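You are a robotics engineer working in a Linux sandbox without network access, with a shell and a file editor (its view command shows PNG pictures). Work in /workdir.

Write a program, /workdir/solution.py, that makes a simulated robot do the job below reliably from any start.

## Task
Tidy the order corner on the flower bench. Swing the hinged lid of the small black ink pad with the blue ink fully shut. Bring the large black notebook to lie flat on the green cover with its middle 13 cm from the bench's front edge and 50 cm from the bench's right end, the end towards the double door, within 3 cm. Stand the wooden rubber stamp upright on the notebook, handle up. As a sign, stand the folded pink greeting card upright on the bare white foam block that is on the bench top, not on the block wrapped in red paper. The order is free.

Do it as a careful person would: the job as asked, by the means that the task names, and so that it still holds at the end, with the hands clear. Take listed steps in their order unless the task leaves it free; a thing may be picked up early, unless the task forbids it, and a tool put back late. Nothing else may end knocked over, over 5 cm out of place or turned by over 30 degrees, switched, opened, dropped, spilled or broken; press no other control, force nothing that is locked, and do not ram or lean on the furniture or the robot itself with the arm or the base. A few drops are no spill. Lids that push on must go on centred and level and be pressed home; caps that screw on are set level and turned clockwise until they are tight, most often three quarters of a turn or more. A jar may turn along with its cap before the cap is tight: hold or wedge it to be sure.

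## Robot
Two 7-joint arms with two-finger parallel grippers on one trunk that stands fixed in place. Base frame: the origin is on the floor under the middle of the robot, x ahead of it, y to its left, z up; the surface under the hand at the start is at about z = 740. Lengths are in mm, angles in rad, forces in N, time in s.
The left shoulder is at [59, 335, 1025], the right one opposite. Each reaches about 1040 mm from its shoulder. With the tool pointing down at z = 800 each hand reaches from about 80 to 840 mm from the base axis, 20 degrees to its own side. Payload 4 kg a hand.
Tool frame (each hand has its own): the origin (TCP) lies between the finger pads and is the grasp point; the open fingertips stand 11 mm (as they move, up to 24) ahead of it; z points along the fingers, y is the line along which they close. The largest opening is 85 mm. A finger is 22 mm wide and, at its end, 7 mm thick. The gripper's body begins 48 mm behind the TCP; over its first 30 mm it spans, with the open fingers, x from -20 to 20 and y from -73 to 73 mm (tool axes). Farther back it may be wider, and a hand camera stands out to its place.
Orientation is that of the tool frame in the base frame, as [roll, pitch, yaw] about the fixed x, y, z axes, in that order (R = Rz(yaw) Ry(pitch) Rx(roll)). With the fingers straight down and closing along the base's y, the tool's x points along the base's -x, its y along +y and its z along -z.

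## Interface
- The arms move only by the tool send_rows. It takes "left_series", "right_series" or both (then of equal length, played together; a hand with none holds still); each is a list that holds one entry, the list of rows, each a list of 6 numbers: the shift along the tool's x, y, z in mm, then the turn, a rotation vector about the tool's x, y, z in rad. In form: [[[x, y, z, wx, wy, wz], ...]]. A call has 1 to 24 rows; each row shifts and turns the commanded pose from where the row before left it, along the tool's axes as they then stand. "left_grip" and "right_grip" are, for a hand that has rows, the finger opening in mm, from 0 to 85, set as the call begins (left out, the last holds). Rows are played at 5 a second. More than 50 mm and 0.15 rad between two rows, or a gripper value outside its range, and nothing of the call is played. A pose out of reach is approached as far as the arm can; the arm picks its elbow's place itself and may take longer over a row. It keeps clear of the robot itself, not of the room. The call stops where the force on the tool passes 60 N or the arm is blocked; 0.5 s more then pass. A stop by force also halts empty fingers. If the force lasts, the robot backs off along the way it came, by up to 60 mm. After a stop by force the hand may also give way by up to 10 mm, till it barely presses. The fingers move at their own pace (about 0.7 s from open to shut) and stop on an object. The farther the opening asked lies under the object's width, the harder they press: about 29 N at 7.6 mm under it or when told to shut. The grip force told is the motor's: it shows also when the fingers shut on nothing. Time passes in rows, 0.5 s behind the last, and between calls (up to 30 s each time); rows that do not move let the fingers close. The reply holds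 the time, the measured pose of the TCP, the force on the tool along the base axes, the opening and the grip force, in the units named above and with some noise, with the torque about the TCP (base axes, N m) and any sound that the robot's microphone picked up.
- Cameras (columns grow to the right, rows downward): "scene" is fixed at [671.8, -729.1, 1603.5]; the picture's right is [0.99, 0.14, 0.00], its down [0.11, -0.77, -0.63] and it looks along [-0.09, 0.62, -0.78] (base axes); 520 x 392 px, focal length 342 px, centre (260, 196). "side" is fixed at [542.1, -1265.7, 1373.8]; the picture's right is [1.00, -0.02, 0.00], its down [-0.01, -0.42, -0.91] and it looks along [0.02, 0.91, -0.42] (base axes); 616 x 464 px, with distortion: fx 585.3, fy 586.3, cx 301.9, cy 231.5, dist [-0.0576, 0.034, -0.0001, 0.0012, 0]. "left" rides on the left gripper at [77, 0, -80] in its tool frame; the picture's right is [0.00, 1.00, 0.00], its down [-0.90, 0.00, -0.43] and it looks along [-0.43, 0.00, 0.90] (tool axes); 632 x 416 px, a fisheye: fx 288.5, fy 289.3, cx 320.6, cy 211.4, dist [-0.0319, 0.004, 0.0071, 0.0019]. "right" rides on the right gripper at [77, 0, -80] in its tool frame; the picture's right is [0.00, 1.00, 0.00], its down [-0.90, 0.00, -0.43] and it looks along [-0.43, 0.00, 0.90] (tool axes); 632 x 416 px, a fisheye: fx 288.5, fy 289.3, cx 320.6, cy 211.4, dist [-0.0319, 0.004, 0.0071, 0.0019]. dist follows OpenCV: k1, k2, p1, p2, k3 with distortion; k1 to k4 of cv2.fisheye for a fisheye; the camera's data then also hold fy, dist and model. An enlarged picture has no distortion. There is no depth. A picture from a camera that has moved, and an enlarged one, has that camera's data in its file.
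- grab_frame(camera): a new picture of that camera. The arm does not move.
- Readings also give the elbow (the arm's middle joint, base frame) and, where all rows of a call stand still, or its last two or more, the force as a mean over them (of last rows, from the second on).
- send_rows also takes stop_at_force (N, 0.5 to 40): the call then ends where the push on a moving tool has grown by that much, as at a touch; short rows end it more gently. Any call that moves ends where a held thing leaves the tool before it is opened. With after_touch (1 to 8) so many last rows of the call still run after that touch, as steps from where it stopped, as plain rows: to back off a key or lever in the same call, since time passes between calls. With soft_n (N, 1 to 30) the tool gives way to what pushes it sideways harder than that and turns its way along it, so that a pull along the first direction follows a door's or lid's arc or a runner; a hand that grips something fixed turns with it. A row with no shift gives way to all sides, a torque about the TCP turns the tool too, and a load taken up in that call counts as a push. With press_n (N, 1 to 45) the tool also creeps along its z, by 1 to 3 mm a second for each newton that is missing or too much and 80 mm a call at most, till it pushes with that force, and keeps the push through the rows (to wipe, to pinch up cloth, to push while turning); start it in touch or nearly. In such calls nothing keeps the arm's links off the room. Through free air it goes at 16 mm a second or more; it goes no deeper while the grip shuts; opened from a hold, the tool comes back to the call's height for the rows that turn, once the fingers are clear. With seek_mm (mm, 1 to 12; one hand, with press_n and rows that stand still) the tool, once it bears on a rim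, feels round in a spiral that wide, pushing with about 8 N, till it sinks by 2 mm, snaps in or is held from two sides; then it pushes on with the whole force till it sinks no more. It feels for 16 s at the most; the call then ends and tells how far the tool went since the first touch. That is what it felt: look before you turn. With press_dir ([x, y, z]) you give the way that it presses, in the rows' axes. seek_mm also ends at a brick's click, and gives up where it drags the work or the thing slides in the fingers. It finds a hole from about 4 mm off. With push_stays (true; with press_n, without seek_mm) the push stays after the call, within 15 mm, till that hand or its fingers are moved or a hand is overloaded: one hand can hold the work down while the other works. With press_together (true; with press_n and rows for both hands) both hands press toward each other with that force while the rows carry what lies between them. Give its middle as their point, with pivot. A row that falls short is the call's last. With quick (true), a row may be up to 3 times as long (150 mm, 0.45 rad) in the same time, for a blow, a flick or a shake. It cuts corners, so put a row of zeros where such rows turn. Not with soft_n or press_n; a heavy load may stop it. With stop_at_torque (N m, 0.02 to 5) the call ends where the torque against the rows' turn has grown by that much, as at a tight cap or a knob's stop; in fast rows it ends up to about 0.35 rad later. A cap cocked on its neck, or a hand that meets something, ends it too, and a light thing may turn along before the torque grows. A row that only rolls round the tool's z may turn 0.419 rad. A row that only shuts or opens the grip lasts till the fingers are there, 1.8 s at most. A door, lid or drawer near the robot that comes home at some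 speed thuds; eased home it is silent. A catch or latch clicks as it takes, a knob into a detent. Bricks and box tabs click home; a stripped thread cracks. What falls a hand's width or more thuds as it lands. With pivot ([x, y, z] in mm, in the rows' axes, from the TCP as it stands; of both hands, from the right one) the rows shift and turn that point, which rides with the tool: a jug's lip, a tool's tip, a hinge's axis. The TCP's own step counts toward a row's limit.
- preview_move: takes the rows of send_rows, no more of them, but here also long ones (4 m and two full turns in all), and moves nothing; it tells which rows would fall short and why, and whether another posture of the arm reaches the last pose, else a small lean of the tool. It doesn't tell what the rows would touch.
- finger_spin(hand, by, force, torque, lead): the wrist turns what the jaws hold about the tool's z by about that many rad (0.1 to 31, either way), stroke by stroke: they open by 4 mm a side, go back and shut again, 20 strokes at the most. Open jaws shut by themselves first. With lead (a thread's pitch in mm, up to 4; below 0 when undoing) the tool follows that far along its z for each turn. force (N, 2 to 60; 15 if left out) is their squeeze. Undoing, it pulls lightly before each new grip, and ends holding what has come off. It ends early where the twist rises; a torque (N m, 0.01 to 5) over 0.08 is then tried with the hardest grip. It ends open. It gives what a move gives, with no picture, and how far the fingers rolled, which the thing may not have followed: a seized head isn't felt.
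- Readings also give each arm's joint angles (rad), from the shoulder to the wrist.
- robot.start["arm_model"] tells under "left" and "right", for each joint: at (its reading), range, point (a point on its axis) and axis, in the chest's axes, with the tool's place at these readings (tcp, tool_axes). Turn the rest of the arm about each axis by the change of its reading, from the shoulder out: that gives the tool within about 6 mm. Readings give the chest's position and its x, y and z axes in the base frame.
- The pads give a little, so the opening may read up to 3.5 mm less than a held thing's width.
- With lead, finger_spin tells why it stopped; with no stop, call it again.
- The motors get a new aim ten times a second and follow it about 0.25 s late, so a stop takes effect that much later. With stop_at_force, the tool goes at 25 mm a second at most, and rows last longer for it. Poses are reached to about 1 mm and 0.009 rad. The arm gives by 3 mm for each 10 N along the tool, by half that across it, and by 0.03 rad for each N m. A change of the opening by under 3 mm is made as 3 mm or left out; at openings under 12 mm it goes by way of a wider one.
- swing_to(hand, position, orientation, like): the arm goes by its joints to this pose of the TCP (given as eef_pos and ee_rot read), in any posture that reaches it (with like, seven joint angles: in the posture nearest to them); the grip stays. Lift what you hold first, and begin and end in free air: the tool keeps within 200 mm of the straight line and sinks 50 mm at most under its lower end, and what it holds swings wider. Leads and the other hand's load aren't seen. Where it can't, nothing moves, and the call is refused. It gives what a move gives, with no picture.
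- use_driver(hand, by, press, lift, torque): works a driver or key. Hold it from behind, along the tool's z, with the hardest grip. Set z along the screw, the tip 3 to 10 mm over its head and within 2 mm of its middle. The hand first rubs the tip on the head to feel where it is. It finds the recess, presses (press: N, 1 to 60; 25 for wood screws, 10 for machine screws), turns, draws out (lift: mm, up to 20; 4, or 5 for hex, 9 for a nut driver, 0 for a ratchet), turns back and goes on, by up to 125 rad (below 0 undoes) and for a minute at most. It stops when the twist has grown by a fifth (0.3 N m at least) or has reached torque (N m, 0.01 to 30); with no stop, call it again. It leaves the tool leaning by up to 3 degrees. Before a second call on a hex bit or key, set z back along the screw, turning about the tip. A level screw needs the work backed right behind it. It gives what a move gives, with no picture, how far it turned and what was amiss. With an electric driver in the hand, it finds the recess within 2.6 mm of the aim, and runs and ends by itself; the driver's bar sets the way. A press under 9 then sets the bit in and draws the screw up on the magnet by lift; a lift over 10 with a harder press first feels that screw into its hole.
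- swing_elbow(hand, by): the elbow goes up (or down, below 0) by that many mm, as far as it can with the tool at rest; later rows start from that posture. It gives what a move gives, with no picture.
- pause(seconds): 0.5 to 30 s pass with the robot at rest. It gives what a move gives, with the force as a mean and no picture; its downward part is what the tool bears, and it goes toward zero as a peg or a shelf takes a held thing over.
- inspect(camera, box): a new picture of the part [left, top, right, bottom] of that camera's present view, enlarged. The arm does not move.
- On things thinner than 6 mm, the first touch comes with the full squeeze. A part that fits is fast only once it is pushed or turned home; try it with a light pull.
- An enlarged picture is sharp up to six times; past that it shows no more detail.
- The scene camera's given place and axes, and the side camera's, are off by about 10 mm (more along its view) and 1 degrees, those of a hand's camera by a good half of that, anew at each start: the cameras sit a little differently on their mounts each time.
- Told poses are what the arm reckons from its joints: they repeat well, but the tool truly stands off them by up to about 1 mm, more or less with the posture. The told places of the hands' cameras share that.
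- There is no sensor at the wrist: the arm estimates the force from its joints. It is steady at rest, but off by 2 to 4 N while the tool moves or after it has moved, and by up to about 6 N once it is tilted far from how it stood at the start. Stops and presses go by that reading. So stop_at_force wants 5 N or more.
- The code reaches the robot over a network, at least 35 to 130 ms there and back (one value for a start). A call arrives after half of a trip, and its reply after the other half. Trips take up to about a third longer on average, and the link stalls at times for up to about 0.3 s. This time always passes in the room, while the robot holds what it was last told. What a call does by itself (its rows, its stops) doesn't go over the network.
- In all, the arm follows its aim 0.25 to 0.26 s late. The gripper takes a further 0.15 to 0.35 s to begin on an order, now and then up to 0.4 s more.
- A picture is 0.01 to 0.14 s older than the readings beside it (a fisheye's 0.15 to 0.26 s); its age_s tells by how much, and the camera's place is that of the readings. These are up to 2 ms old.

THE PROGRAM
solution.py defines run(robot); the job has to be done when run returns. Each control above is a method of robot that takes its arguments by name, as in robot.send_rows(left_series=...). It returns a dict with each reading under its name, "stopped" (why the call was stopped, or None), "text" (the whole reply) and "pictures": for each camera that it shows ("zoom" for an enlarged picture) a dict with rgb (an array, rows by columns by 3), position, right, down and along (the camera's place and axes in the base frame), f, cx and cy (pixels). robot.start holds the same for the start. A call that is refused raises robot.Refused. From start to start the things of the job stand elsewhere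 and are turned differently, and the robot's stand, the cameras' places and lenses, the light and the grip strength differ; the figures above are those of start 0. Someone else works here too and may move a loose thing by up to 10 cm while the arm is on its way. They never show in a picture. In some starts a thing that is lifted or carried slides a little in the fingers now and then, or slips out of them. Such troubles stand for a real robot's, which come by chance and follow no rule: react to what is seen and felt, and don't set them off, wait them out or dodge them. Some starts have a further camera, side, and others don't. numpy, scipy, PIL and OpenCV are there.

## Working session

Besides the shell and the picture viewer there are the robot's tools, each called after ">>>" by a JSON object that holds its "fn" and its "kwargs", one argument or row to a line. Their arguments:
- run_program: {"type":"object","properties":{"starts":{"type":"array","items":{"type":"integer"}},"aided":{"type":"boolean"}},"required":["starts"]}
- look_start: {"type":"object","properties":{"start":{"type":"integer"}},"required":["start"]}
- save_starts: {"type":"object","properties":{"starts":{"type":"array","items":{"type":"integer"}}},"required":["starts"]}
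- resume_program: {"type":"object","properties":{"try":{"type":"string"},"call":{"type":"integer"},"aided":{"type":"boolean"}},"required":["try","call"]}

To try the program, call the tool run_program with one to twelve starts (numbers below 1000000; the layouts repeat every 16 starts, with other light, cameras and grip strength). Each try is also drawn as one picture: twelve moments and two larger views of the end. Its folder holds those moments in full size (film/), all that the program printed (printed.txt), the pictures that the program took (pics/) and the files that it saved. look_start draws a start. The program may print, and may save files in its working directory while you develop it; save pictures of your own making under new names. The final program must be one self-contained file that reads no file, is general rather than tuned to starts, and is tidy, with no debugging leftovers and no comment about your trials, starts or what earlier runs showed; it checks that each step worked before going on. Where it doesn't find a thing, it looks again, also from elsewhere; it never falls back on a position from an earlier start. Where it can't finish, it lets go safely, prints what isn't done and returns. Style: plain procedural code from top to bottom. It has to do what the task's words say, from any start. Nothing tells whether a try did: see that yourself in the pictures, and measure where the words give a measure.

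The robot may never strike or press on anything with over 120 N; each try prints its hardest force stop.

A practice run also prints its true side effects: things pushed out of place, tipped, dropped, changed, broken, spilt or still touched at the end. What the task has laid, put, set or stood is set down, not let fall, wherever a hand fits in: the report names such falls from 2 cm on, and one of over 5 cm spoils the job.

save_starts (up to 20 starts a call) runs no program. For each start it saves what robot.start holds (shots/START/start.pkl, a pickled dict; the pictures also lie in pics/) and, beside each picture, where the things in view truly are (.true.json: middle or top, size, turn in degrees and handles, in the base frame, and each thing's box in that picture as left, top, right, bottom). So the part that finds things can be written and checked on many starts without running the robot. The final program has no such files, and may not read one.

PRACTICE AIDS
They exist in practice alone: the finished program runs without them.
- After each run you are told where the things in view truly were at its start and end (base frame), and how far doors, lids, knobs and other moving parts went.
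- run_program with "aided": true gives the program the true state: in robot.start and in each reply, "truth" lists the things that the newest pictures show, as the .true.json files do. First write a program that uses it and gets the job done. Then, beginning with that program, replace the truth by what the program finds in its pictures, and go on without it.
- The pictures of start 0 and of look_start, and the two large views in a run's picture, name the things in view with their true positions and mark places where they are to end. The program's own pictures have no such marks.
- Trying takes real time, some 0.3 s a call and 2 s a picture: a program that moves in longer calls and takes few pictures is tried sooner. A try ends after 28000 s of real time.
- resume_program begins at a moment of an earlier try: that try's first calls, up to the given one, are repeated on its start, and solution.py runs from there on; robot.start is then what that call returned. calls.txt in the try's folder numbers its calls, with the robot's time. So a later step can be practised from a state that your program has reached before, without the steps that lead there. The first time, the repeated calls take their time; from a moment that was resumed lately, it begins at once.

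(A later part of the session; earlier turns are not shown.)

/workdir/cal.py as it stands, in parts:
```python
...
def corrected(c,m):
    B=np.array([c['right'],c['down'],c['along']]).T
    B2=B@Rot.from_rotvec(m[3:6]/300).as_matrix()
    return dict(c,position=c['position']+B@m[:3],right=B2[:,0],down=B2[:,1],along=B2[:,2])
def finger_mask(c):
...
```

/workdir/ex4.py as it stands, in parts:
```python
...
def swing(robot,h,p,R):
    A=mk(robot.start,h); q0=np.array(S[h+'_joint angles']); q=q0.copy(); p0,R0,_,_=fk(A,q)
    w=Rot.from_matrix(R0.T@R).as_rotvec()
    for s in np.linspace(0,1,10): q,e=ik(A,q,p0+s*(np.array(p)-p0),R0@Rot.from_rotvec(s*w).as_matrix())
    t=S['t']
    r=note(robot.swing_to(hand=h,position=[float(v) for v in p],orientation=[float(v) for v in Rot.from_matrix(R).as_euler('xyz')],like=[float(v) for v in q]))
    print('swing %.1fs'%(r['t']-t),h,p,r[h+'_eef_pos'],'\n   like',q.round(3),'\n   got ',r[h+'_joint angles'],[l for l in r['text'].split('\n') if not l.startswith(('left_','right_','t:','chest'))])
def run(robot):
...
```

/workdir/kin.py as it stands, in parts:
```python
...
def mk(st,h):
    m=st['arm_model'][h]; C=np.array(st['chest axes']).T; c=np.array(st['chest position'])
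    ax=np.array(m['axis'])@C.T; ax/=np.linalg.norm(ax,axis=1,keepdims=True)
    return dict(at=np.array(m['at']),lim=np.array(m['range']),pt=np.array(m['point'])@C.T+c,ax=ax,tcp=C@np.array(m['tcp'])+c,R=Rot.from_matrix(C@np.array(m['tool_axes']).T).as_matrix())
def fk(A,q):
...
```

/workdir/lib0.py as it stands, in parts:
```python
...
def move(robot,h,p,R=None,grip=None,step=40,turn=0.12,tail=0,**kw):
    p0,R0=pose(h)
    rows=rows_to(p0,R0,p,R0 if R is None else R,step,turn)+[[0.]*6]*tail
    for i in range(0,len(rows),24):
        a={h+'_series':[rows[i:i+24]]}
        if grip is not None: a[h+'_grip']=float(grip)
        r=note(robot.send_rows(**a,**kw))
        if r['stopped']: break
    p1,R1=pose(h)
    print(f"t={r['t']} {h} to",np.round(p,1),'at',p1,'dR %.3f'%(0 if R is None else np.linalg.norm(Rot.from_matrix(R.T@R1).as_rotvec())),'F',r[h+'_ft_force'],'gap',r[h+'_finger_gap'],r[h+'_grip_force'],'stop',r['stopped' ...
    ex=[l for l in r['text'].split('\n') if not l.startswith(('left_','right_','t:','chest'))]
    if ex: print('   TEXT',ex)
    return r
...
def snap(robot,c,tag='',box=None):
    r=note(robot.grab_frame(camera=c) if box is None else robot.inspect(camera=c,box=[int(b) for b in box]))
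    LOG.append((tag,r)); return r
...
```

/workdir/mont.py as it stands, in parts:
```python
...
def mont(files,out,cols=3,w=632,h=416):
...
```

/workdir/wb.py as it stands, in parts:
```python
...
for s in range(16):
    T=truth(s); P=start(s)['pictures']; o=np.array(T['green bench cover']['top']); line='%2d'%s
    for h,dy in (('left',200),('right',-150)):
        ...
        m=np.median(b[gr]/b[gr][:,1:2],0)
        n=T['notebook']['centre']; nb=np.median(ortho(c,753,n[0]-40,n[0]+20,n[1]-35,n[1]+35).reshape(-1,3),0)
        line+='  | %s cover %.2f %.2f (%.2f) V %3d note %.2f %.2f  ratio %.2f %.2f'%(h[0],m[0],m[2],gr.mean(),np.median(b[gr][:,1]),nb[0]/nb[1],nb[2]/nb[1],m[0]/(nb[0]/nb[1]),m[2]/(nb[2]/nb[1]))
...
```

```bash
cd /workdir; cat > p1_base.py <<'E'
"""Tidy the order corner of the flower bench.

The hand cameras are first calibrated on the bench cover. Each thing is then found by fitting
its outline to the pictures, looked at again just before it is touched, and checked afterwards.
Poses are 4 x 4 matrices in the base frame; lengths are in mm and forces in N.
"""
import cv2
import numpy as np
from scipy.optimize import least_squares
from scipy.spatial.transform import Rotation

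HANDS = ("left", "right")
TABLE = 740.0                       # height of the bench top
BENCH_LENGTH, BENCH_DEPTH = 1205.0, 850.0
COVER_LENGTH, COVER_DEPTH = 905.0, 335.0    # from the right end and from the front edge
COVER_COLOUR = np.array([0.745, 1.0, 0.71])
NOTEBOOK_PLACE = (130.0, 500.0)     # from the front edge and from the right end
TIP = 24.0                          # shut fingertips ahead of the TCP
CARD_WIDTH, CARD_HEIGHT, CARD_HALF_ANGLE = 105.0, 148.0, 16.0
SPINE = -CARD_WIDTH / 2 * np.cos(np.radians(CARD_HALF_ANGLE))
HINGE = (37.0, 0.0, 14.0)           # in the ink pad's frame
SHUT_PAD_HEIGHT = 22.0
SIZE = {"card": (102.0, 58.0, CARD_HEIGHT), "stamp": (62.0, 32.0, 78.0), "notebook": (155.0, 210.0, 13.0),
        "foam": (120.0, 133.0, 46.0), "pad": (72.0, 110.0, 14.0)}

W = {}      # the robot, its latest readings and all that has been measured


# ---------------------------------------------------------------- poses

def shift(x=0.0, y=0.0, z=0.0):
    pose = np.eye(4)
    pose[:3, 3] = x, y, z
    return pose


def spin(vector):
    pose = np.eye(4)
    pose[:3, :3] = cv2.Rodrigues(np.asarray(vector, float))[0]
    return pose


def turn(axis, degrees):
    return spin(np.eye(3)["xyz".index(axis)] * np.radians(degrees))


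def apply(pose, points):
    return np.asarray(points, float) @ np.swapaxes(pose[..., :3, :3], -1, -2) + (
        pose[..., None, :3, 3] if pose.ndim > 2 else pose[:3, 3])


def pointing(heading, tilt=0.0, roll=0.0):
    """Fingers down, leaning towards the heading; roll 0 has the camera behind them, 180 ahead."""
    return turn("z", heading) @ turn("y", 180 - tilt) @ turn("z", roll)


def turn_between(a, b):
    return Rotation.from_matrix(a[:3, :3].T @ b[:3, :3]).as_rotvec()


def apart(a, b):
    """The distance and the angle in degrees between two poses."""
    return np.linalg.norm(a[:3, 3] - b[:3, 3]), np.degrees(np.linalg.norm(turn_between(a, b)))


def line(a, b, count):
    """Evenly spaced poses that lead from a to b."""
    vector = turn_between(a, b)
    return [shift(*(s * (b[:3, 3] - a[:3, 3]))) @ a @ spin(s * vector) for s in np.arange(1, count + 1) / count]


def heading_of(pose):
    return np.degrees(np.arctan2(pose[1, 0], pose[0, 0]))


def lean_of(pose):
    return np.degrees(np.arccos(np.clip(pose[2, 2], -1, 1)))


def on_bench(points):
    """Points as distances from the bench's front edge and right end, and height above its top."""
    return apply(np.linalg.inv(W["bench"]), points)


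def middle(name, pose):
    return apply(pose, (0, 0, SIZE[name][2] / 2))


# ---------------------------------------------------------------- arm model and clearances

def arm_model(start, hand):
    model = start["arm_model"][hand]
    chest = shift(*start["chest position"])
    chest[:3, :3] = Rotation.from_matrix(np.transpose(start["chest axes"])).as_matrix()
    tool = shift(*model["tcp"])
    tool[:3, :3] = Rotation.from_matrix(np.transpose(model["tool_axes"])).as_matrix()
    axes = np.array(model["axis"]) @ chest[:3, :3].T
    return {"at": np.array(model["at"]), "range": np.array(model["range"]), "point": apply(chest, model["point"]),
            "axis": axes / np.linalg.norm(axes, axis=1, keepdims=True), "tool": chest @ tool}


def forward(hand, joints):
    """Tool poses, joint places and joint axes for rows of joint angles."""
    arm = W["arm"][hand]
    pose = np.tile(np.eye(4), (len(joints), 1, 1))
    step = pose.copy()
    places, axes = np.zeros((2, len(joints), 7, 3))
    for i, (point, axis) in enumerate(zip(arm["point"], arm["axis"])):
        places[:, i], axes[:, i] = pose[:, :3, :3] @ point + pose[:, :3, 3], pose[:, :3, :3] @ axis
        cross = np.cross(np.eye(3), axis)
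        angle = (joints[:, i] - arm["at"][i])[:, None, None]
        step[:, :3, :3] = np.eye(3) + np.sin(angle) * cross + (1 - np.cos(angle)) * (cross @ cross)
        step[:, :3, 3] = point - step[:, :3, :3] @ point
        pose = pose @ step
    return pose @ arm["tool"], places, axes


def solve(hand, joints, targets, rounds):
    """Reach the targets by the least joint motion, as the arm does. Gives angles and the miss."""
    for i in range(rounds + 1):
        pose, places, axes = forward(hand, joints)
        twist = Rotation.from_matrix(targets[:, :3, :3] @ np.swapaxes(pose[:, :3, :3], 1, 2)).as_rotvec()
        error = np.hstack([(targets[:, :3, 3] - pose[:, :3, 3]) / 1000, twist])
        if i == rounds:
            return joints, np.linalg.norm(error, axis=1)
        columns = np.concatenate([np.cross(axes, pose[:, None, :3, 3] - places) / 1000, axes], axis=2)
        normal = np.swapaxes(columns, 1, 2) @ columns + 1e-4 * np.eye(6)
        change = (columns @ np.linalg.solve(normal, error[..., None]))[..., 0]
        joints = joints + change / np.maximum(1, np.abs(change).max(axis=1, keepdims=True) / 0.4)


def joint_margin(hand, joints):
    """How far the joints are from their ends; a nearly straight elbow counts as an end."""
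    low, high = W["arm"][hand]["range"].T
    return np.minimum(np.minimum(joints - low, high - joints).min(axis=-1), joints[..., 3] - 0.25)


def postures(hand, targets):
    """Elbow-up postures that reach the targets, and for each the index of its target."""
    seeds = np.array([[-0.4 * swivel, 0.6, swivel, 1.4, 0.0, bend, roll]
                      for swivel in (-0.5, 0.2) for bend in (1.1, -0.7) for roll in (-1.6, 1.6)])
    index = np.repeat(np.arange(len(targets)), len(seeds))
    joints, miss = solve(hand, np.tile(seeds, (len(targets), 1)), targets[index], 25)
    joints = (joints + np.pi) % (2 * np.pi) - np.pi
    good = (miss < 1e-3) & (joint_margin(hand, joints) > 0.1) & (np.abs(joints[:, [0, 2]]).max(axis=1) < 1.7)
    _, first = np.unique(np.column_stack([index, np.round(joints / 0.4)])[good], axis=0, return_index=True)
    return index[good][first], joints[good][first]


def hand_balls(gap):
    """Balls (x, y, z, radius) that cover the hand in its own frame; the first ten are the fingers."""
    tip = TIP - 13 * (gap / 85) ** 2
    fingers = [(x, side * (gap / 2 + y), z, radius) for side in (-1, 1) for x, y, z, radius in
               [(-7.5, 3.5, tip - 3.5, 3.5), (7.5, 3.5, tip - 3.5, 3.5), (0, 3.5, tip - 14, 11),
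                (0, 5, tip - 32, 12), (0, 16, tip - 56, 20)]]
    body = [(0, side * (32 + gap / 5), -66, 24) for side in (-1, 1)] + [
        (0, 0, -72, 26), (0, 0, -115, 42), (0, 0, -160, 42), (0, 0, -210, 42), (0, 0, -260, 48),
        (82, 0, -95, 26), (58, 0, -115, 18), (58, -25, -150, 28), (58, 25, -150, 28), (-45, 0, -105, 30)]
    return np.array(fingers + body)


def arm_balls(hand, joints, gap):
    """Centres and radii of balls that cover the hand, forearm and upper arm."""
    pose, places, _ = forward(hand, joints)
    balls = hand_balls(gap)
    links = [places[:, a] + s * (places[:, b] - places[:, a])
             for a, b in ((5, 3), (3, 1)) for s in (0, 0.2, 0.4, 0.6)]
    centres = np.concatenate([apply(pose, balls[:, :3]), np.stack(links, axis=1)], axis=1)
    return centres, np.r_[balls[:, 3], np.full(len(links), 55.0)]


def box_distance(points, pose, low, high):
    local = apply(np.linalg.inv(pose), points)
    outside = np.maximum(np.array(low) - local, local - np.array(high))
    return np.linalg.norm(np.maximum(outside, 0), axis=-1) + np.minimum(outside.max(axis=-1), 0)


def thing_box(name):
    x, y, z = SIZE[name]
    if name == "pad":
        behind, z = (0, SHUT_PAD_HEIGHT) if W["lid shut"] else (36, 95)
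        return W["things"][name], (-x / 2 - 8, -y / 2, 0), (x / 2 + behind, y / 2, z)
    return W["things"][name], (-x / 2, -y / 2, 0), (x / 2, y / 2, z)


def room_boxes():
    """The walls, the tray with its paper, the flowers and the robot's own beam."""
    bench = W["bench"]
    return [(bench, (-900, BENCH_LENGTH, -900), (2000, 2000, 2000)),
            (bench, (BENCH_DEPTH, -900, -900), (2000, 2000, 2000)),
            (bench, (COVER_DEPTH, 0, 0), (BENCH_DEPTH, COVER_LENGTH + 30, 16)),
            (bench, (470, 290, 0), (BENCH_DEPTH, 480, 55)),
            (bench, (490, 480, 0), (BENCH_DEPTH, 735, 100)),
            (bench, (585, 450, 0), (BENCH_DEPTH, COVER_LENGTH, 200)),
            (np.eye(4), (-150, -430, 0), (140, 430, 905))]


def clearance(hand, joints, gap, touched=None, held=None):
    """The arm's least distance from everything. The fingers may be at the touched thing and close to the top."""
    centres, radii = arm_balls(hand, joints, gap)
    fingers = np.arange(len(radii)) < 10
    room = box_distance(centres, W["bench"], (0, 0, -200), (BENCH_DEPTH, BENCH_LENGTH, 0))
    room = room + (10 * fingers if touched else 0)
    for box in room_boxes():
        room = np.minimum(room, box_distance(centres, *box))
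    for name in W["things"]:
        if name != held:
            room = np.minimum(room, box_distance(centres, *thing_box(name)) + 1000 * fingers * (name == touched))
    other = other_hand(hand)
    others, other_radii = arm_balls(other, joints_of(other)[None], gap_of(other))
    for centre, radius in zip(others[0, 10:], other_radii[10:]):
        room = np.minimum(room, np.linalg.norm(centres - centre, axis=-1) - radius - 25)
    for side in HANDS:
        column = np.linalg.norm(centres[:, :-8] - W["arm"][side]["point"][1] + (0, 0, 40), axis=-1) - 85
        room[:, :-8] = np.minimum(room[:, :-8], column)
    return (room - radii).min(axis=1)


def follow(hand, joints, paths, gap=None, touched=None, held=None):
    """Play paths of tool poses on the model. Gives the end postures and a cost, infinite where one fails."""
    margin, room = joint_margin(hand, joints), np.full(len(joints), 200.0)
    for k in range(paths.shape[1]):
        before = joints
        joints, miss = solve(hand, joints, paths[:, k], 3)
        smooth = (miss < 2e-3) & (np.abs(joints - before).max(axis=1) < 0.7)
        margin = np.minimum(margin, np.where(smooth, joint_margin(hand, joints), -1))
        if gap is not None:
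            room = np.minimum(room, clearance(hand, joints, gap, touched, held))
    cost = 0.4 / np.clip(margin, 0.01, 0.5) + 20 / np.clip(room, 1, 50)
    return joints, np.where((margin > 0.08) & (room > 6), cost, np.inf)


# ---------------------------------------------------------------- moving

def other_hand(hand):
    return HANDS[hand == "left"]


def joints_of(hand):
    return np.array(W["reading"][hand + "_joint angles"], float)


def gap_of(hand):
    return float(W["reading"][hand + "_finger_gap"])


def pose_of(hand):
    pose = shift(*W["reading"][hand + "_eef_pos"])
    pose[:3, :3] = Rotation.from_euler("xyz", W["reading"][hand + "_ee_rot"]).as_matrix()
    return pose


def call(control, **arguments):
    reply = getattr(W["robot"], control)(**arguments)
    W["reading"].update(reply)
    return reply


def require(condition, trouble):
    if not condition:
        raise RuntimeError(trouble)


def move(hand, path, step=25.0, **options):
    """Lead the tool through a list of poses and let it settle. Gives the reason if it was stopped."""
    at, rows = pose_of(hand), []
    for goal in path:
        distance, angle = apart(at, goal)
        for pose in line(at, goal, int(max(distance / step, angle / 6)) + 1):
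            rows.append([*map(float, apply(np.linalg.inv(at), pose[:3, 3])), *map(float, turn_between(at, pose))])
            at = pose
    rows += [[0.0] * 6] * 2
    for first in range(0, len(rows), 24):
        stopped = call("send_rows", **{hand + "_series": [rows[first:first + 24]]}, **options)["stopped"]
        if stopped:
            return stopped
    return None


def reach(hand, path, step=25.0, **options):
    """A move that has to arrive."""
    stopped = move(hand, path, step, **options)
    require(not stopped, f"the {hand} hand was stopped: {stopped}")
    distance, angle = apart(pose_of(hand), path[-1])
    require(distance < 15 and angle < 5, f"the {hand} hand fell short by {distance:.0f} mm and {angle:.0f} degrees")


def set_grip(hand, opening):
    call("send_rows", **{hand + "_series": [[[0.0] * 6] * 4], hand + "_grip": float(opening)})


def route(hand, goal):
    """A clear way through joint space to the goal posture, straight or by one posture between."""
    start, gap = joints_of(hand), gap_of(hand)
    scatter = np.random.default_rng(0).normal(size=(90, 7)) * np.linspace(0, 0.6, 90)[:, None]
    between = (start + goal) / 2 + scatter
    between[1::2, :6] += (W["arm"][hand]["at"][:6] - (start + goal)[:6] / 2) * 0.7
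    share = np.linspace(0, 1, 13)[None, :, None]
    ways = np.concatenate([start + share * (between[:, None] - start),
                           between[:, None] + share * (goal - between[:, None])], axis=1)
    room = clearance(hand, ways.reshape(-1, 7), gap).reshape(len(ways), -1)
    progress = np.linspace(0, 1, ways.shape[1])
    wanted = np.minimum(35, np.minimum(room[0, 0] - 3 + 150 * progress, room[0, -1] - 3 + 150 * (1 - progress)))
    lack = np.maximum(wanted - room, 0).max(axis=1)
    cost = np.linalg.norm(between - start, axis=1) + np.linalg.norm(goal - between, axis=1) + lack / 4
    cost[(lack > 20) | (room.min(axis=1) < min(5, room[0, 0] - 3)) | (joint_margin(hand, between) < 0.03)] = np.inf
    best = int(np.argmin(cost))
    return None if np.isinf(cost[best]) else [goal] if best == 0 else [between[best], goal]


def travel(hand, goal):
    """Swing the empty hand to a posture, in legs short enough to stay on the checked way."""
    way = route(hand, goal)
    require(way is not None, f"no clear way for the {hand} hand")
    for posture in way:
        start = joints_of(hand)
        legs = int(np.max(np.abs(posture - start) / (0.7, 0.7, 0.7, 0.7, 1.2, 1.2, 2.0))) + 1
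        for leg in range(1, legs + 1):
            joints = start + (posture - start) * leg / legs
            pose = forward(hand, joints[None])[0][0]
            reply = call("swing_to", hand=hand, position=pose[:3, 3].tolist(), like=joints.tolist(),
                         orientation=Rotation.from_matrix(pose[:3, :3]).as_euler("xyz").tolist())
            require(not reply["stopped"], f"the {hand} hand was stopped: {reply['stopped']}")
    call("pause", seconds=0.5)


def travel_cost(hand, joints):
    return (np.abs(joints - joints_of(hand)) * (1, 1, 1, 1, 0.5, 0.5, 0.25)).sum(axis=1)


def park(hand):
    """Put a hand high over its own side of the bench's front edge."""
    place = np.array([390.0, 330.0 if hand == "left" else -400.0, 1090.0])
    if np.linalg.norm(pose_of(hand)[:3, 3] - place) < 30:
        return
    _, joints = postures(hand, np.array([shift(*place) @ pointing(heading) for heading in range(0, 360, 45)]))
    room = np.minimum(clearance(hand, joints, 85.0), 80)
    travel(hand, joints[np.argmin(travel_cost(hand, joints) - room / 20)])
E
cat > p2_see.py <<'E'


# ---------------------------------------------------------------- cameras

def project(view, points):
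    local = (np.asarray(points, float) - view["pose"][:3, 3]) @ view["pose"][:3, :3]
    radius = np.hypot(local[..., 0], local[..., 1]) + 1e-9
    angle = np.minimum(np.arctan2(radius, local[..., 2]), 1.5)
    bent = angle * np.polyval([*view["dist"][::-1], 1], angle ** 2)
    return local[..., :2] * (bent / radius)[..., None] * view["focal"] + view["centre"]


def cast(view, pixels, height):
    """Where the rays of these pixels meet a level plane; far away if they do not."""
    flat = (np.asarray(pixels, float) - view["centre"]) / view["focal"]
    bent = np.hypot(flat[..., 0], flat[..., 1]) + 1e-9
    angle = bent
    for _ in range(5):
        angle = bent / np.polyval([*view["dist"][::-1], 1], angle ** 2)
    rays = np.concatenate([flat * (np.sin(angle) / bent)[..., None], np.cos(angle)[..., None]], axis=-1)
    rays = rays @ view["pose"][:3, :3].T
    return view["pose"][:3, 3] + rays * ((height - view["pose"][2, 3]) / np.minimum(rays[..., 2], -1e-3))[..., None]


def picture(hand):
    """A picture from a hand's camera, with masks of its lens circle and of where the arms may be."""
    shot = call("grab_frame", camera=hand)["pictures"][hand]
    told = shift(*shot["position"])
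    told[:3, :3] = Rotation.from_matrix(np.column_stack([shot["right"], shot["down"], shot["along"]])).as_matrix()
    view = {"hand": hand, "rgb": np.asarray(shot["rgb"], np.float32), "told": told, "dist": np.array(shot["dist"]),
            "focal": np.array([shot["f"], shot["fy"]]), "centre": np.array([shot["cx"], shot["cy"]])}
    view = mounted(view, W["mount"][hand])
    view["pixels"] = np.dstack(np.indices(view["rgb"].shape[:2])[::-1])
    view["lens"] = np.linalg.norm((view["pixels"] - view["centre"]) / view["focal"], axis=-1) < 1.05
    arms = np.zeros(view["lens"].shape, np.uint8)
    around = np.array([(x, y, z) for x in (-1, 0, 1) for y in (-1, 0, 1) for z in (-1, 0, 1) if x or y or z])
    around = around / np.linalg.norm(around, axis=1, keepdims=True)
    for side in HANDS:
        centres, radii = arm_balls(side, joints_of(side)[None], gap_of(side))
        for centre, radius in list(zip(centres[0], radii))[:13 if side == hand else None]:
            if (centre - told[:3, 3]) @ told[:3, 2] > 0:
                rim = project(view, centre + around * (1.15 * radius + 7))
                cv2.fillConvexPoly(arms, cv2.convexHull(rim.astype(np.int32)), 1)
    view["arms"] = arms > 0
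    return view


def mounted(view, mount):
    """The view with its camera shifted (mm) and turned (mm at a distance of 300) on its mount."""
    return dict(view, pose=view["told"] @ shift(*mount[:3]) @ spin(mount[3:] / 300))


def from_above(view, corner, size):
    """The view as a map of the bench top at 1 mm a pixel, rows along x, and where that map is valid."""
    grid = np.dstack([*np.indices(size), np.zeros(size)])
    pixels = project(view, apply(corner, grid)).astype(np.float32)
    valid = cv2.remap((view["lens"] & ~view["arms"]).astype(np.float32), pixels, None, cv2.INTER_LINEAR) > 0.99
    return cv2.remap(view["rgb"], pixels, None, cv2.INTER_LINEAR), valid


def cover_mask(top):
    red, green, blue = cv2.split(cv2.GaussianBlur(top, (0, 0), 5))
    return (green * green > 1.4 * red * blue) & (green > 1.08 * red) & (green > 1.08 * blue)


def matched_patches(views, reach_mm, half=32):
    """Pairs of pixels (view, view, pixel, pixel) that show the same patch of the cover's pattern."""
    corner = shift(280, np.mean([view["pose"][1, 3] for view in views]) - 340, TABLE)
    maps, pairs, edge = [], [], half + reach_mm
    for view in views:
        top, valid = from_above(view, corner, (520, 680))
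        grey = np.log(top[..., 0] + top[..., 1] + 30)
        usable = cv2.blur((valid & cover_mask(top)).astype(np.float32), (2 * half + 1,) * 2) > 0.96
        maps.append((cv2.GaussianBlur(grey, (0, 0), 1) - cv2.GaussianBlur(grey, (0, 0), 12), usable))
    for i, j in zip(*np.triu_indices(len(views), 1)):
        for x, y in np.argwhere((maps[i][1] & maps[j][1])[edge:-edge:28, edge:-edge:28]) * 28 + edge:
            likeness = cv2.matchTemplate(maps[j][0][x - edge:x + edge + 1, y - edge:y + edge + 1],
                                         maps[i][0][x - half:x + half + 1, y - half:y + half + 1],
                                         cv2.TM_CCOEFF_NORMED)
            u, v = np.unravel_index(likeness.argmax(), likeness.shape)
            if likeness[u, v] > 0.6 and 0 < min(u, v) and max(u, v) < 2 * reach_mm:
                fine = [(c - a) / (4 * b - 2 * a - 2 * c + 1e-9)
                        for a, b, c in (likeness[u - 1:u + 2, v], likeness[u, v - 1:v + 2])]
                found = (x + u + fine[0] - reach_mm, y + v + fine[1] - reach_mm, 0)
                pairs.append((i, j, *project(views[i], apply(corner, (x, y, 0))),
                              *project(views[j], apply(corner, found))))
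    return np.array(pairs).reshape(-1, 6)


def mount_misfit(mount, views, pairs):
    places = np.zeros((2, len(pairs), 3))
    for i, view in enumerate(views):
        for k in (0, 1):
            rows = pairs[:, k] == i
            places[k, rows] = cast(mounted(view, mount), pairs[rows, 2 + 2 * k:4 + 2 * k], TABLE)
    return np.r_[(places[0] - places[1])[:, :2].ravel(), mount / 10]


def calibrate(hand, views):
    """Find how the camera sits on its mount, and its colour cast, from overlapping views of the cover."""
    mount = np.zeros(6)
    for reach_mm in (28, 12, 5):
        pairs = matched_patches([mounted(view, mount) for view in views], reach_mm)
        if len(pairs) < 15:
            return False
        for scale in (4, 1):
            result = least_squares(mount_misfit, mount, args=(views, pairs), loss="cauchy", f_scale=scale)
            mount = result.x
    agreeing = pairs[np.hypot(*result.fun[:-6].reshape(-1, 2).T) < 1.2]
    if len(agreeing) < 0.8 * len(pairs) or len(np.unique(agreeing[:, :2], axis=0)) < 3:
        return False
    colours = [cv2.blur(views[int(i)]["rgb"], (21, 21))[int(v), int(u)] for i, _, u, v, _, _ in agreeing[::3]]
    W["gain"][hand] = (COVER_COLOUR / np.median([c / c[1] for c in colours], axis=0)).astype(np.float32)
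    W["mount"][hand] = mount
    return True


def colours(hand, rgb):
    """Hue in degrees, saturation and brightness, with the camera's colour cast taken out."""
    return cv2.split(cv2.cvtColor(rgb * W["gain"][hand] / 255, cv2.COLOR_RGB2HSV))


def opened(mask, width):
    disc = cv2.getStructuringElement(cv2.MORPH_ELLIPSE, (width, width))
    return cv2.morphologyEx(mask.astype(np.uint8), cv2.MORPH_OPEN, disc) > 0


def rough_bench(views):
    """The frame of the green cover's front right corner, x into the bench and y along it."""
    corner, green = shift(250, -750, TABLE), False
    for view in views:
        top, valid = from_above(view, corner, (560, 1300))
        green = green | (valid & cover_mask(top))
    _, labels, stats, _ = cv2.connectedComponentsWithStats(opened(green, 25).astype(np.uint8))
    spots = np.argwhere((labels > 0) & (stats[labels, cv2.CC_STAT_AREA] > 20000))
    require(len(spots) > 100000, "the green cover is not in view")
    box = cv2.boxPoints(cv2.minAreaRect(spots.astype(np.float32)))
    front = box[np.argsort(box[:, 0])[:2]]
    right, left = front[np.argsort(front[:, 1])]
    return corner @ shift(*right) @ turn("z", np.degrees(np.arctan2(*(right - left) * (1, -1))))


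def rim_edge(brown, valid):
    """Points (along, across) where the brown rim ends, going up the rows from the cover's side."""
    points = []
    for column in range(0, brown.shape[1] - 8, 8):
        profile = brown[:, column:column + 8].mean(axis=1) > 0.5
        rows = np.flatnonzero(np.convolve(profile, np.ones(4), "same") == 4)
        if len(rows) and valid[:, column:column + 8].all():
            outside = np.flatnonzero(~profile[:rows[-1]])
            if len(outside) and 5 < rows[-1] - outside[-1] < 22:
                points.append((column + 3.5, outside[-1] + 0.5))
    return points


def measure_bench(views):
    """The frame of the bench's front right corner, from the outer edges of its wooden rim."""
    corner = rough_bench(views) @ shift(-40, -40)
    front, end = [], []
    for view in views:
        top, valid = from_above(view, corner, (340, 920))
        hue, saturation, _ = colours(view["hand"], cv2.GaussianBlur(top, (0, 0), 0.8))
        brown = (hue > 8) & (hue < 32) & (saturation > 0.36)
        front += rim_edge(brown[:60], valid[:60])
        end += rim_edge(brown.T[:60], valid.T[:60])
    require(len(front) > 30 and len(end) > 12, "the bench's edges are not in view")
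    front, end = np.array(front), np.array(end)
    x, y, slope = least_squares(
        lambda p: np.r_[front[:, 1] - p[0] + p[2] * (front[:, 0] - p[1]), end[:, 1] - p[1] - p[2] * (end[:, 0] - p[0])],
        [np.median(front[:, 1]), np.median(end[:, 1]), 0], loss="cauchy", x_scale=(1, 1, 0.003)).x
    return corner @ shift(x, y) @ turn("z", np.degrees(slope))


# ---------------------------------------------------------------- finding things by their outlines

def polygon(corners, pieces=6):
    corners = np.array(corners, float)
    return np.concatenate([np.linspace(a, b, pieces, endpoint=False)
                           for a, b in zip(corners, np.roll(corners, -1, axis=0))])


def box_faces(x, y, bottom, top):
    ring = [(-x / 2, -y / 2), (x / 2, -y / 2), (x / 2, y / 2), (-x / 2, y / 2)]
    sides = [[(*a, bottom), (*b, bottom), (*b, top), (*a, top)] for a, b in zip(ring, ring[1:] + ring[:1])]
    return [polygon(face) for face in sides + [[(*a, top) for a in ring]]]


def card_panel(side):
    """A panel's frame: the origin at the foot of the spine, x towards its free edge."""
    return shift(SPINE) @ turn("z", side * CARD_HALF_ANGLE)


def stamp_faces():
    profile = [(8.5, 18), (8, 35), (16, 57), (15, 69), (7.5, 78)]
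    section = [(r, 0, z) for r, z in profile] + [(-r, 0, z) for r, z in profile[::-1]]
    circle = np.linspace(0, 2 * np.pi, 16, endpoint=False)
    return (box_faces(62, 32, 3, 18) + [apply(turn("z", angle), section) for angle in range(0, 180, 30)]
            + [np.column_stack([r * np.cos(circle), r * np.sin(circle), np.full(16, z)]) for r, z in profile[2:]])


def at_rest(name, tipped):
    """The pose of a thing that lies, tipped in this way, around the origin on the plane z = 0."""
    pose = tipped @ shift(z=-SIZE[name][2] / 2)
    return shift(z=-apply(pose, np.concatenate(FACES[name]))[:, 2].min()) @ pose


FACES = {
    "card": [apply(card_panel(side), polygon([(0, 0, 0), (CARD_WIDTH, 0, 0), (CARD_WIDTH, 0, CARD_HEIGHT),
                                              (0, 0, CARD_HEIGHT)], 10)) for side in (-1, 1)],
    "stamp": stamp_faces(),
    "notebook": box_faces(155, 210, 0, 13),
    "foam": box_faces(120, 133, 0, 46),
    "pad": [polygon([(-31, -50, 12), (31, -50, 12), (31, 50, 12), (-31, 50, 12)])],
}
FALLEN = {
    "card": [at_rest("card", turn("x", 90) @ turn("z", CARD_HALF_ANGLE)), at_rest("card", turn("y", 90))],
    "stamp": [at_rest("stamp", turn("x", 90)), at_rest("stamp", turn("y", 108))],
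}


def evidence(view, name):
    """Per pixel: above 0 where it looks like the thing, below 0 where not, 0 where it cannot be told."""
    if name in view:
        return view[name]
    hue, saturation, value = colours(view["hand"], cv2.GaussianBlur(view["rgb"], (0, 0), 0.7))
    depth, length, _ = np.moveaxis(on_bench(cast(view, view["pixels"], TABLE)), -1, 0)
    cover = (depth > 12) & (depth < COVER_DEPTH) & (length > 16) & (length < COVER_LENGTH)
    plain = cover | ((length > COVER_LENGTH + 30) | ((depth < 0) & (length > 100)))
    grey = (saturation < 0.22) | (saturation * value < 0.035)
    pink = ((hue > 325) | (hue < 2)) & (saturation > 0.24) & (saturation < 0.7) & (value * saturation > 0.05)
    unknown = ~view["lens"] | (view["arms"] & grey)
    dot = int(1500 / (view["pose"][2, 3] - TABLE)) | 1
    if name == "card":
        like = pink
    elif name == "stamp":
        like = opened((hue > 24) & (hue < 50) & (saturation > 0.27) & (saturation < 0.72) & (value > 0.25), dot + 2)
    elif name == "pad":
        like = (hue > 210) & (hue < 250) & (saturation > 0.35) & (value > 0.2)
    elif name == "foam":
        like = (saturation < 0.2) & (value > 0.68)
        unknown, plain = unknown | pink | ((saturation < 0.3) & ~like), True
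    else:
        like = opened(grey & (value > 0.13), dot)
        unknown = unknown | ~cover
    for other, pose in W["things"].items():
        if name == "notebook" and other in ("stamp", "card"):
            unknown = unknown | (outline(view, FACES[other], pose, 3) & ~like)
    view[name] = np.where(unknown, 0, np.where(like, np.where(plain, 1, 0.5), -1)).astype(np.float32)
    return view[name]


def drawn(view, faces, pose):
    """The faces as a small mask, and the part of the picture that it lies on."""
    pixels = project(view, apply(pose, np.concatenate(faces)))
    limit = view["lens"].shape[::-1]
    low = np.clip(pixels.min(axis=0), 0, np.subtract(limit, 1)).astype(int)
    high = np.clip(pixels.max(axis=0) + 2, low + 1, limit).astype(int)
    mask = np.zeros((high - low)[::-1], np.uint8)
    corners, first = np.round((pixels - low) * 8).astype(np.int32), 0
    for face in faces:
        cv2.fillPoly(mask, [corners[first:first + len(face)]], 1, shift=3)
        first += len(face)
    return mask > 0, np.s_[low[1]:high[1], low[0]:high[0]]


def outline(view, faces, pose, grown=0):
    mask = np.zeros(view["lens"].shape, np.uint8)
    small, part = drawn(view, faces, pose)
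    mask[part] = small
    return cv2.dilate(mask, np.ones((3, 3), np.uint8), iterations=grown) > 0


def overlap(name, views, pose):
    total = 0.0
    for view in views:
        mask, part = drawn(view, FACES[name], pose)
        total += evidence(view, name)[part][mask].sum()
    return total


def likeness(name, views, pose):
    """From 0 to 1: how well the thing at this pose fills its outline and ends at it."""
    filled = inside = spilt = ring = 0
    for view in views:
        signs, shape = evidence(view, name), outline(view, FACES[name], pose)
        band = outline(view, FACES[name], pose, 7) & ~outline(view, FACES[name], pose, 2)
        core = cv2.erode(shape.astype(np.uint8), np.ones((3, 3), np.uint8)) > 0
        filled, inside = filled + (signs[core] > 0).sum(), inside + (signs[core] != 0).sum()
        spilt, ring = spilt + (signs[band] == 1).sum(), ring + (np.abs(signs[band]) == 1).sum()
    return 0.0 if inside < 120 or ring < 60 else filled / inside * (1 - spilt / ring)


def climb(score, count, step, finest):
    """The numbers, starting from zeros, at which the score is highest."""
    moves = np.vstack([np.eye(count)] + [np.eye(count)[i] + sign * np.eye(count)[j]
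                                        for i in range(count) for j in range(i) for sign in (-1, 1)])
    best = np.zeros(count)
    top = score(best)
    for _ in range(40):
        before = top
        for change in np.vstack([moves, -moves]) * step:
            value = score(best + change)
            if value > top:
                best, top = best + change, value
        if top == before:
            step /= 2
        if step < finest:
            break
    return best


def fit(name, views, pose, step=4.0, finest=0.5):
    """Slide and turn a resting thing to where its outline fits the pictures best."""
    centre = middle(name, pose)
    degrees_per_mm = 115 / max(SIZE[name][:2])

    def placed(p):
        return shift(*(centre + (p[0], p[1], 0))) @ turn("z", p[2] * degrees_per_mm) @ shift(*-centre) @ pose

    return placed(climb(lambda p: overlap(name, views, placed(p)), 3, step, finest))


def support(name, point):
    """The height of what a card or stamp rests on at this place."""
    for below in ("foam", "notebook", "pad") if name in FALLEN else ():
        if below in W["things"] and box_distance((*point[:2], TABLE + 5), *thing_box(below)) < 0:
            return TABLE + (SHUT_PAD_HEIGHT if below == "pad" else SIZE[below][2])
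    return TABLE


def sightings(name, view):
    """Centres of the picture's largest blobs that may be the thing, as pixels."""
    _, _, stats, centres = cv2.connectedComponentsWithStats((evidence(view, name) > 0).astype(np.uint8))
    found = []
    for area, pixel in zip(stats[1:, cv2.CC_STAT_AREA], centres[1:]):
        point = cast(view, pixel, TABLE + SIZE[name][2] / 2)
        depth, length, _ = on_bench(point)
        seen = area * (np.linalg.norm(point - view["pose"][:3, 3]) / view["focal"][0]) ** 2
        nearest, farthest = (280, 680) if name == "foam" else (-40, 620) if name == "card" else (-30, 370)
        face = np.prod(sorted(SIZE[name])[1:])
        if 0.1 * face < seen < 2 * face and nearest < depth < farthest and -30 < length < BENCH_LENGTH + 40:
            found.append((-seen, tuple(pixel)))
    return [pixel for _, pixel in sorted(found)[:3]]


def detect(name, views, rests=(np.eye(4),)):
    """The best fitting pose of a thing anywhere in the views, and its likeness."""
    guesses = []
    for view in views:
        for pixel in sightings(name, view):
            for rest in rests:
                height = middle(name, rest)[2]
                floor = support(name, cast(view, pixel, TABLE + height))
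                x, y, _ = cast(view, pixel, floor + height)
                circle = 360 if name == "card" or lean_of(rest) > 1 else 180
                for heading in range(0, circle, 30):
                    pose = fit(name, [view], shift(x, y, floor) @ turn("z", heading) @ rest, 12.0, 5.0)
                    guesses.append((overlap(name, views, pose), len(guesses), pose))
    best = (None, 0.0)
    for _, _, pose in sorted(guesses, reverse=True)[:6]:
        pose = fit(name, views, pose)
        low = apply(pose, np.concatenate(FACES[name]))[:, 2].min() if lean_of(pose) > 1 else pose[2, 3]
        pose = fit(name, views, shift(z=support(name, middle(name, pose)) - low) @ pose, 2.0)
        best = max(best, (pose, likeness(name, views, pose)), key=lambda entry: entry[1])
    return best


def hinge_behind(views, pose):
    """The ink pad's pose with its x axis towards the side on which the black lid stands."""
    def darkness(pad, angle):
        lid = [apply(shift(*HINGE) @ turn("y", angle), polygon([(-10, -48, 3), (-70, -48, 3), (-70, 48, 3), (-10, 48, 3)]))]
        count = 0
        for view in views:
            _, saturation, value = colours(view["hand"], cv2.blur(view["rgb"], (3, 3)))
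            black = (saturation * value < 0.05) & (value < 0.45)
            count += np.where(black, 1, -1)[outline(view, lid, pad) & ~view["arms"]].sum()
        return count

    return max((pose, pose @ turn("z", 180)), key=lambda pad: max(darkness(pad, angle) for angle in (60, 90, 110, 130)))
E
cat > t_see.py <<'E'
import pickle,time,sys
exec(open('p1_base.py').read()+open('p2_see.py').read())
class Fake:
    def grab_frame(self,camera): return self.r
def views_of(L,tagf):
    out=[]
    for t,r in L:
        if tagf(t):
            h=[k for k in r['pictures']][0]; W['robot'].r=r
            c=r['pictures'][h]
            B=np.column_stack([c['right'],c['down'],c['along']]); T=shift(*c['position']); T[:3,:3]=B
            st=L[0][1]; c0=st['pictures'][h]; T0=shift(*c0['position']); T0[:3,:3]=np.column_stack([c0['right'],c0['down'],c0['along']])
            W['reading']=dict(st); tool=T@np.linalg.inv(T0)@pose_of(h)
            i,q=postures(h,tool[None]); W['reading'][h+'_joint angles']=q[0]
            if t=='nb': W['reading'][h+'_finger_gap']=0
            out.append(picture(h))
    return out
def show(name,views,pose,fn):
    ims=[]
    for v in views:
        e=evidence(v,name); im=v['rgb'].copy()*1.2; im[e==0]*=0.4; im[e>0]=im[e>0]*0.5+[0,127,127]
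        if pose is not None:
            o=outline(v,FACES[name],pose).astype(np.uint8); im[(cv2.dilate(o,np.ones((3,3)))-o)>0]=[255,0,0]
        ims.append(np.clip(im,0,255).astype(np.uint8)[...,::-1])
    from mont import mont
    mont(ims,fn,min(3,len(ims)))
if __name__=='__main__':
  for d in ['runs/005_start7','runs/005_start28']:
    L=pickle.load(open(d+'/log.pkl','rb')); st=L[0][1]
    W.update({'robot':Fake(),'reading':dict(st),'mount':{h:np.zeros(6) for h in HANDS},'gain':{},'things':{},'lid shut':False})
    W['arm']={h:arm_model(st,h) for h in HANDS}
    V={}
    for h in HANDS:
        t0=time.time(); v=views_of(L,lambda t:t=='cal_'+h); v=[v[0],v[2],v[3],v[4]]; print(calibrate(h,v),W['mount'][h].round(1),W['gain'][h],time.time()-t0)
        V[h]=[mounted(x,W['mount'][h]) for x in v]
    t0=time.time(); W['bench']=measure_bench(V['left']+V['right']); print(W['bench'][:3,3],heading_of(W['bench']),time.time()-t0)
    tr={t['name']:t for t in st['truth']}
    for n,tn,h in [('foam','foam block','left'),('notebook','notebook','left'),('pad','ink pad','right'),('stamp','rubber stamp','right'),('card','greeting card','left')]:
        t0=time.time(); p,l=detect(n,V[h]); 
        if p is None: print(n,'none'); continue
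        if n=='pad': p=hinge_behind(V[h],p)
        print(n,p[:3,3].round(1),round(heading_of(p),1),'like %.2f'%l,[round(likeness(n,[v],p),2) for v in V[h]],tr[tn]['centre'],tr[tn]['yaw'],'%.1fs'%(time.time()-t0))
        show(n,V[h][:3],p,f'v/{n}.png')
E
python3 t_see.py && python3 -c "
import cv2,numpy as np
cv2.imwrite('v/a.png',cv2.resize(np.vstack([cv2.imread(f'v/{n}.png') for n in ['foam','notebook','stamp','card']]),None,fx=.75,fy=.75,interpolation=cv2.INTER_AREA))"
```

```text
True [-5.4 -1.9  8.   0.4  0.6  1.6] [1.0152556  1.         0.99109524] 2.5738141536712646
True [-7.1  1.3 13.4 -2.7  3.1 -0.7] [0.9138933 1.        1.0139713] 2.452275276184082
[ 331.84190321 -528.42780188  740.        ] 0.1293368679176323 1.5225701332092285
foam [808.6 278.2 740. ] 126.3 like 1.00 [np.float64(1.0), np.float64(1.0), 0.0, np.float64(1.0)] [809.0, 276.0, 763.0] -54.0 1.0s
notebook [535.4 135.9 740. ] 120.0 like 0.97 [np.float64(0.99), np.float64(0.96), np.float64(0.95), np.float64(1.0)] [536.0, 139.0, 746.0] -60.0 1.2s
pad [ 529.4 -259.9  740. ] 0.0 like 1.00 [np.float64(1.0), np.float64(1.0), np.float64(1.0), np.float64(1.0)] [530.0, -260.0, 747.0] 0.0 0.9s
stamp [ 515.6 -481.6  740. ] 53.2 like 0.98 [np.float64(0.98), np.float64(0.97), np.float64(0.97), np.float64(0.98)] [516.0, -481.0, 779.0] 51.0 1.6s
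card [483.5 559.5 740. ] -43.5 like 1.00 [np.float64(1.0), np.float64(1.0), np.float64(1.0), np.float64(1.0)] [501.0, 558.0, 814.0] -60.0 1.7s
True [-1.4 -1.4  3.8 -0.6 -0.8 -1.4] [0.9751232 1.        0.9883702] 2.0517849922180176
True [-2.4  1.6 15.4 -0.7  2.  -2. ] [0.99532574 1.         1.0433357 ] 1.657517671585083
[ 382.75685717 -529.48784895  740.        ] 0.2077987565986306 1.3408219814300537
foam [860.7 277.4 740. ] 126.5 like 1.00 [np.float64(1.0), np.float64(1.0), 0.0, 0.0] [859.0, 276.0, 763.0] -54.0 0.7s
notebook [589.8 -62.5 740. ] 119.7 like 0.99 [np.float64(0.98), np.float64(0.99), np.float64(1.0), np.float64(0.98)] [586.0, -58.0, 746.0] -60.0 1.2s
pad [ 580.7 -260.6  740. ] 0.5 like 1.00 [np.float64(1.0), np.float64(1.0), np.float64(1.0), np.float64(1.0)] [580.0, -260.0, 747.0] 0.0 1.1s
stamp [ 631.7 -484.6  740. ] 113.2 like 0.98 [np.float64(1.0), np.float64(0.88), np.float64(1.0), np.float64(0.98)] [632.0, -484.0, 779.0] 113.0 1.8s
card [438.5 232.3 740. ] -117.6 like 1.00 [np.float64(1.0), np.float64(1.0), np.float64(1.0), np.float64(1.0)] [446.0, 219.0, 814.0] -134.0 1.7s
```

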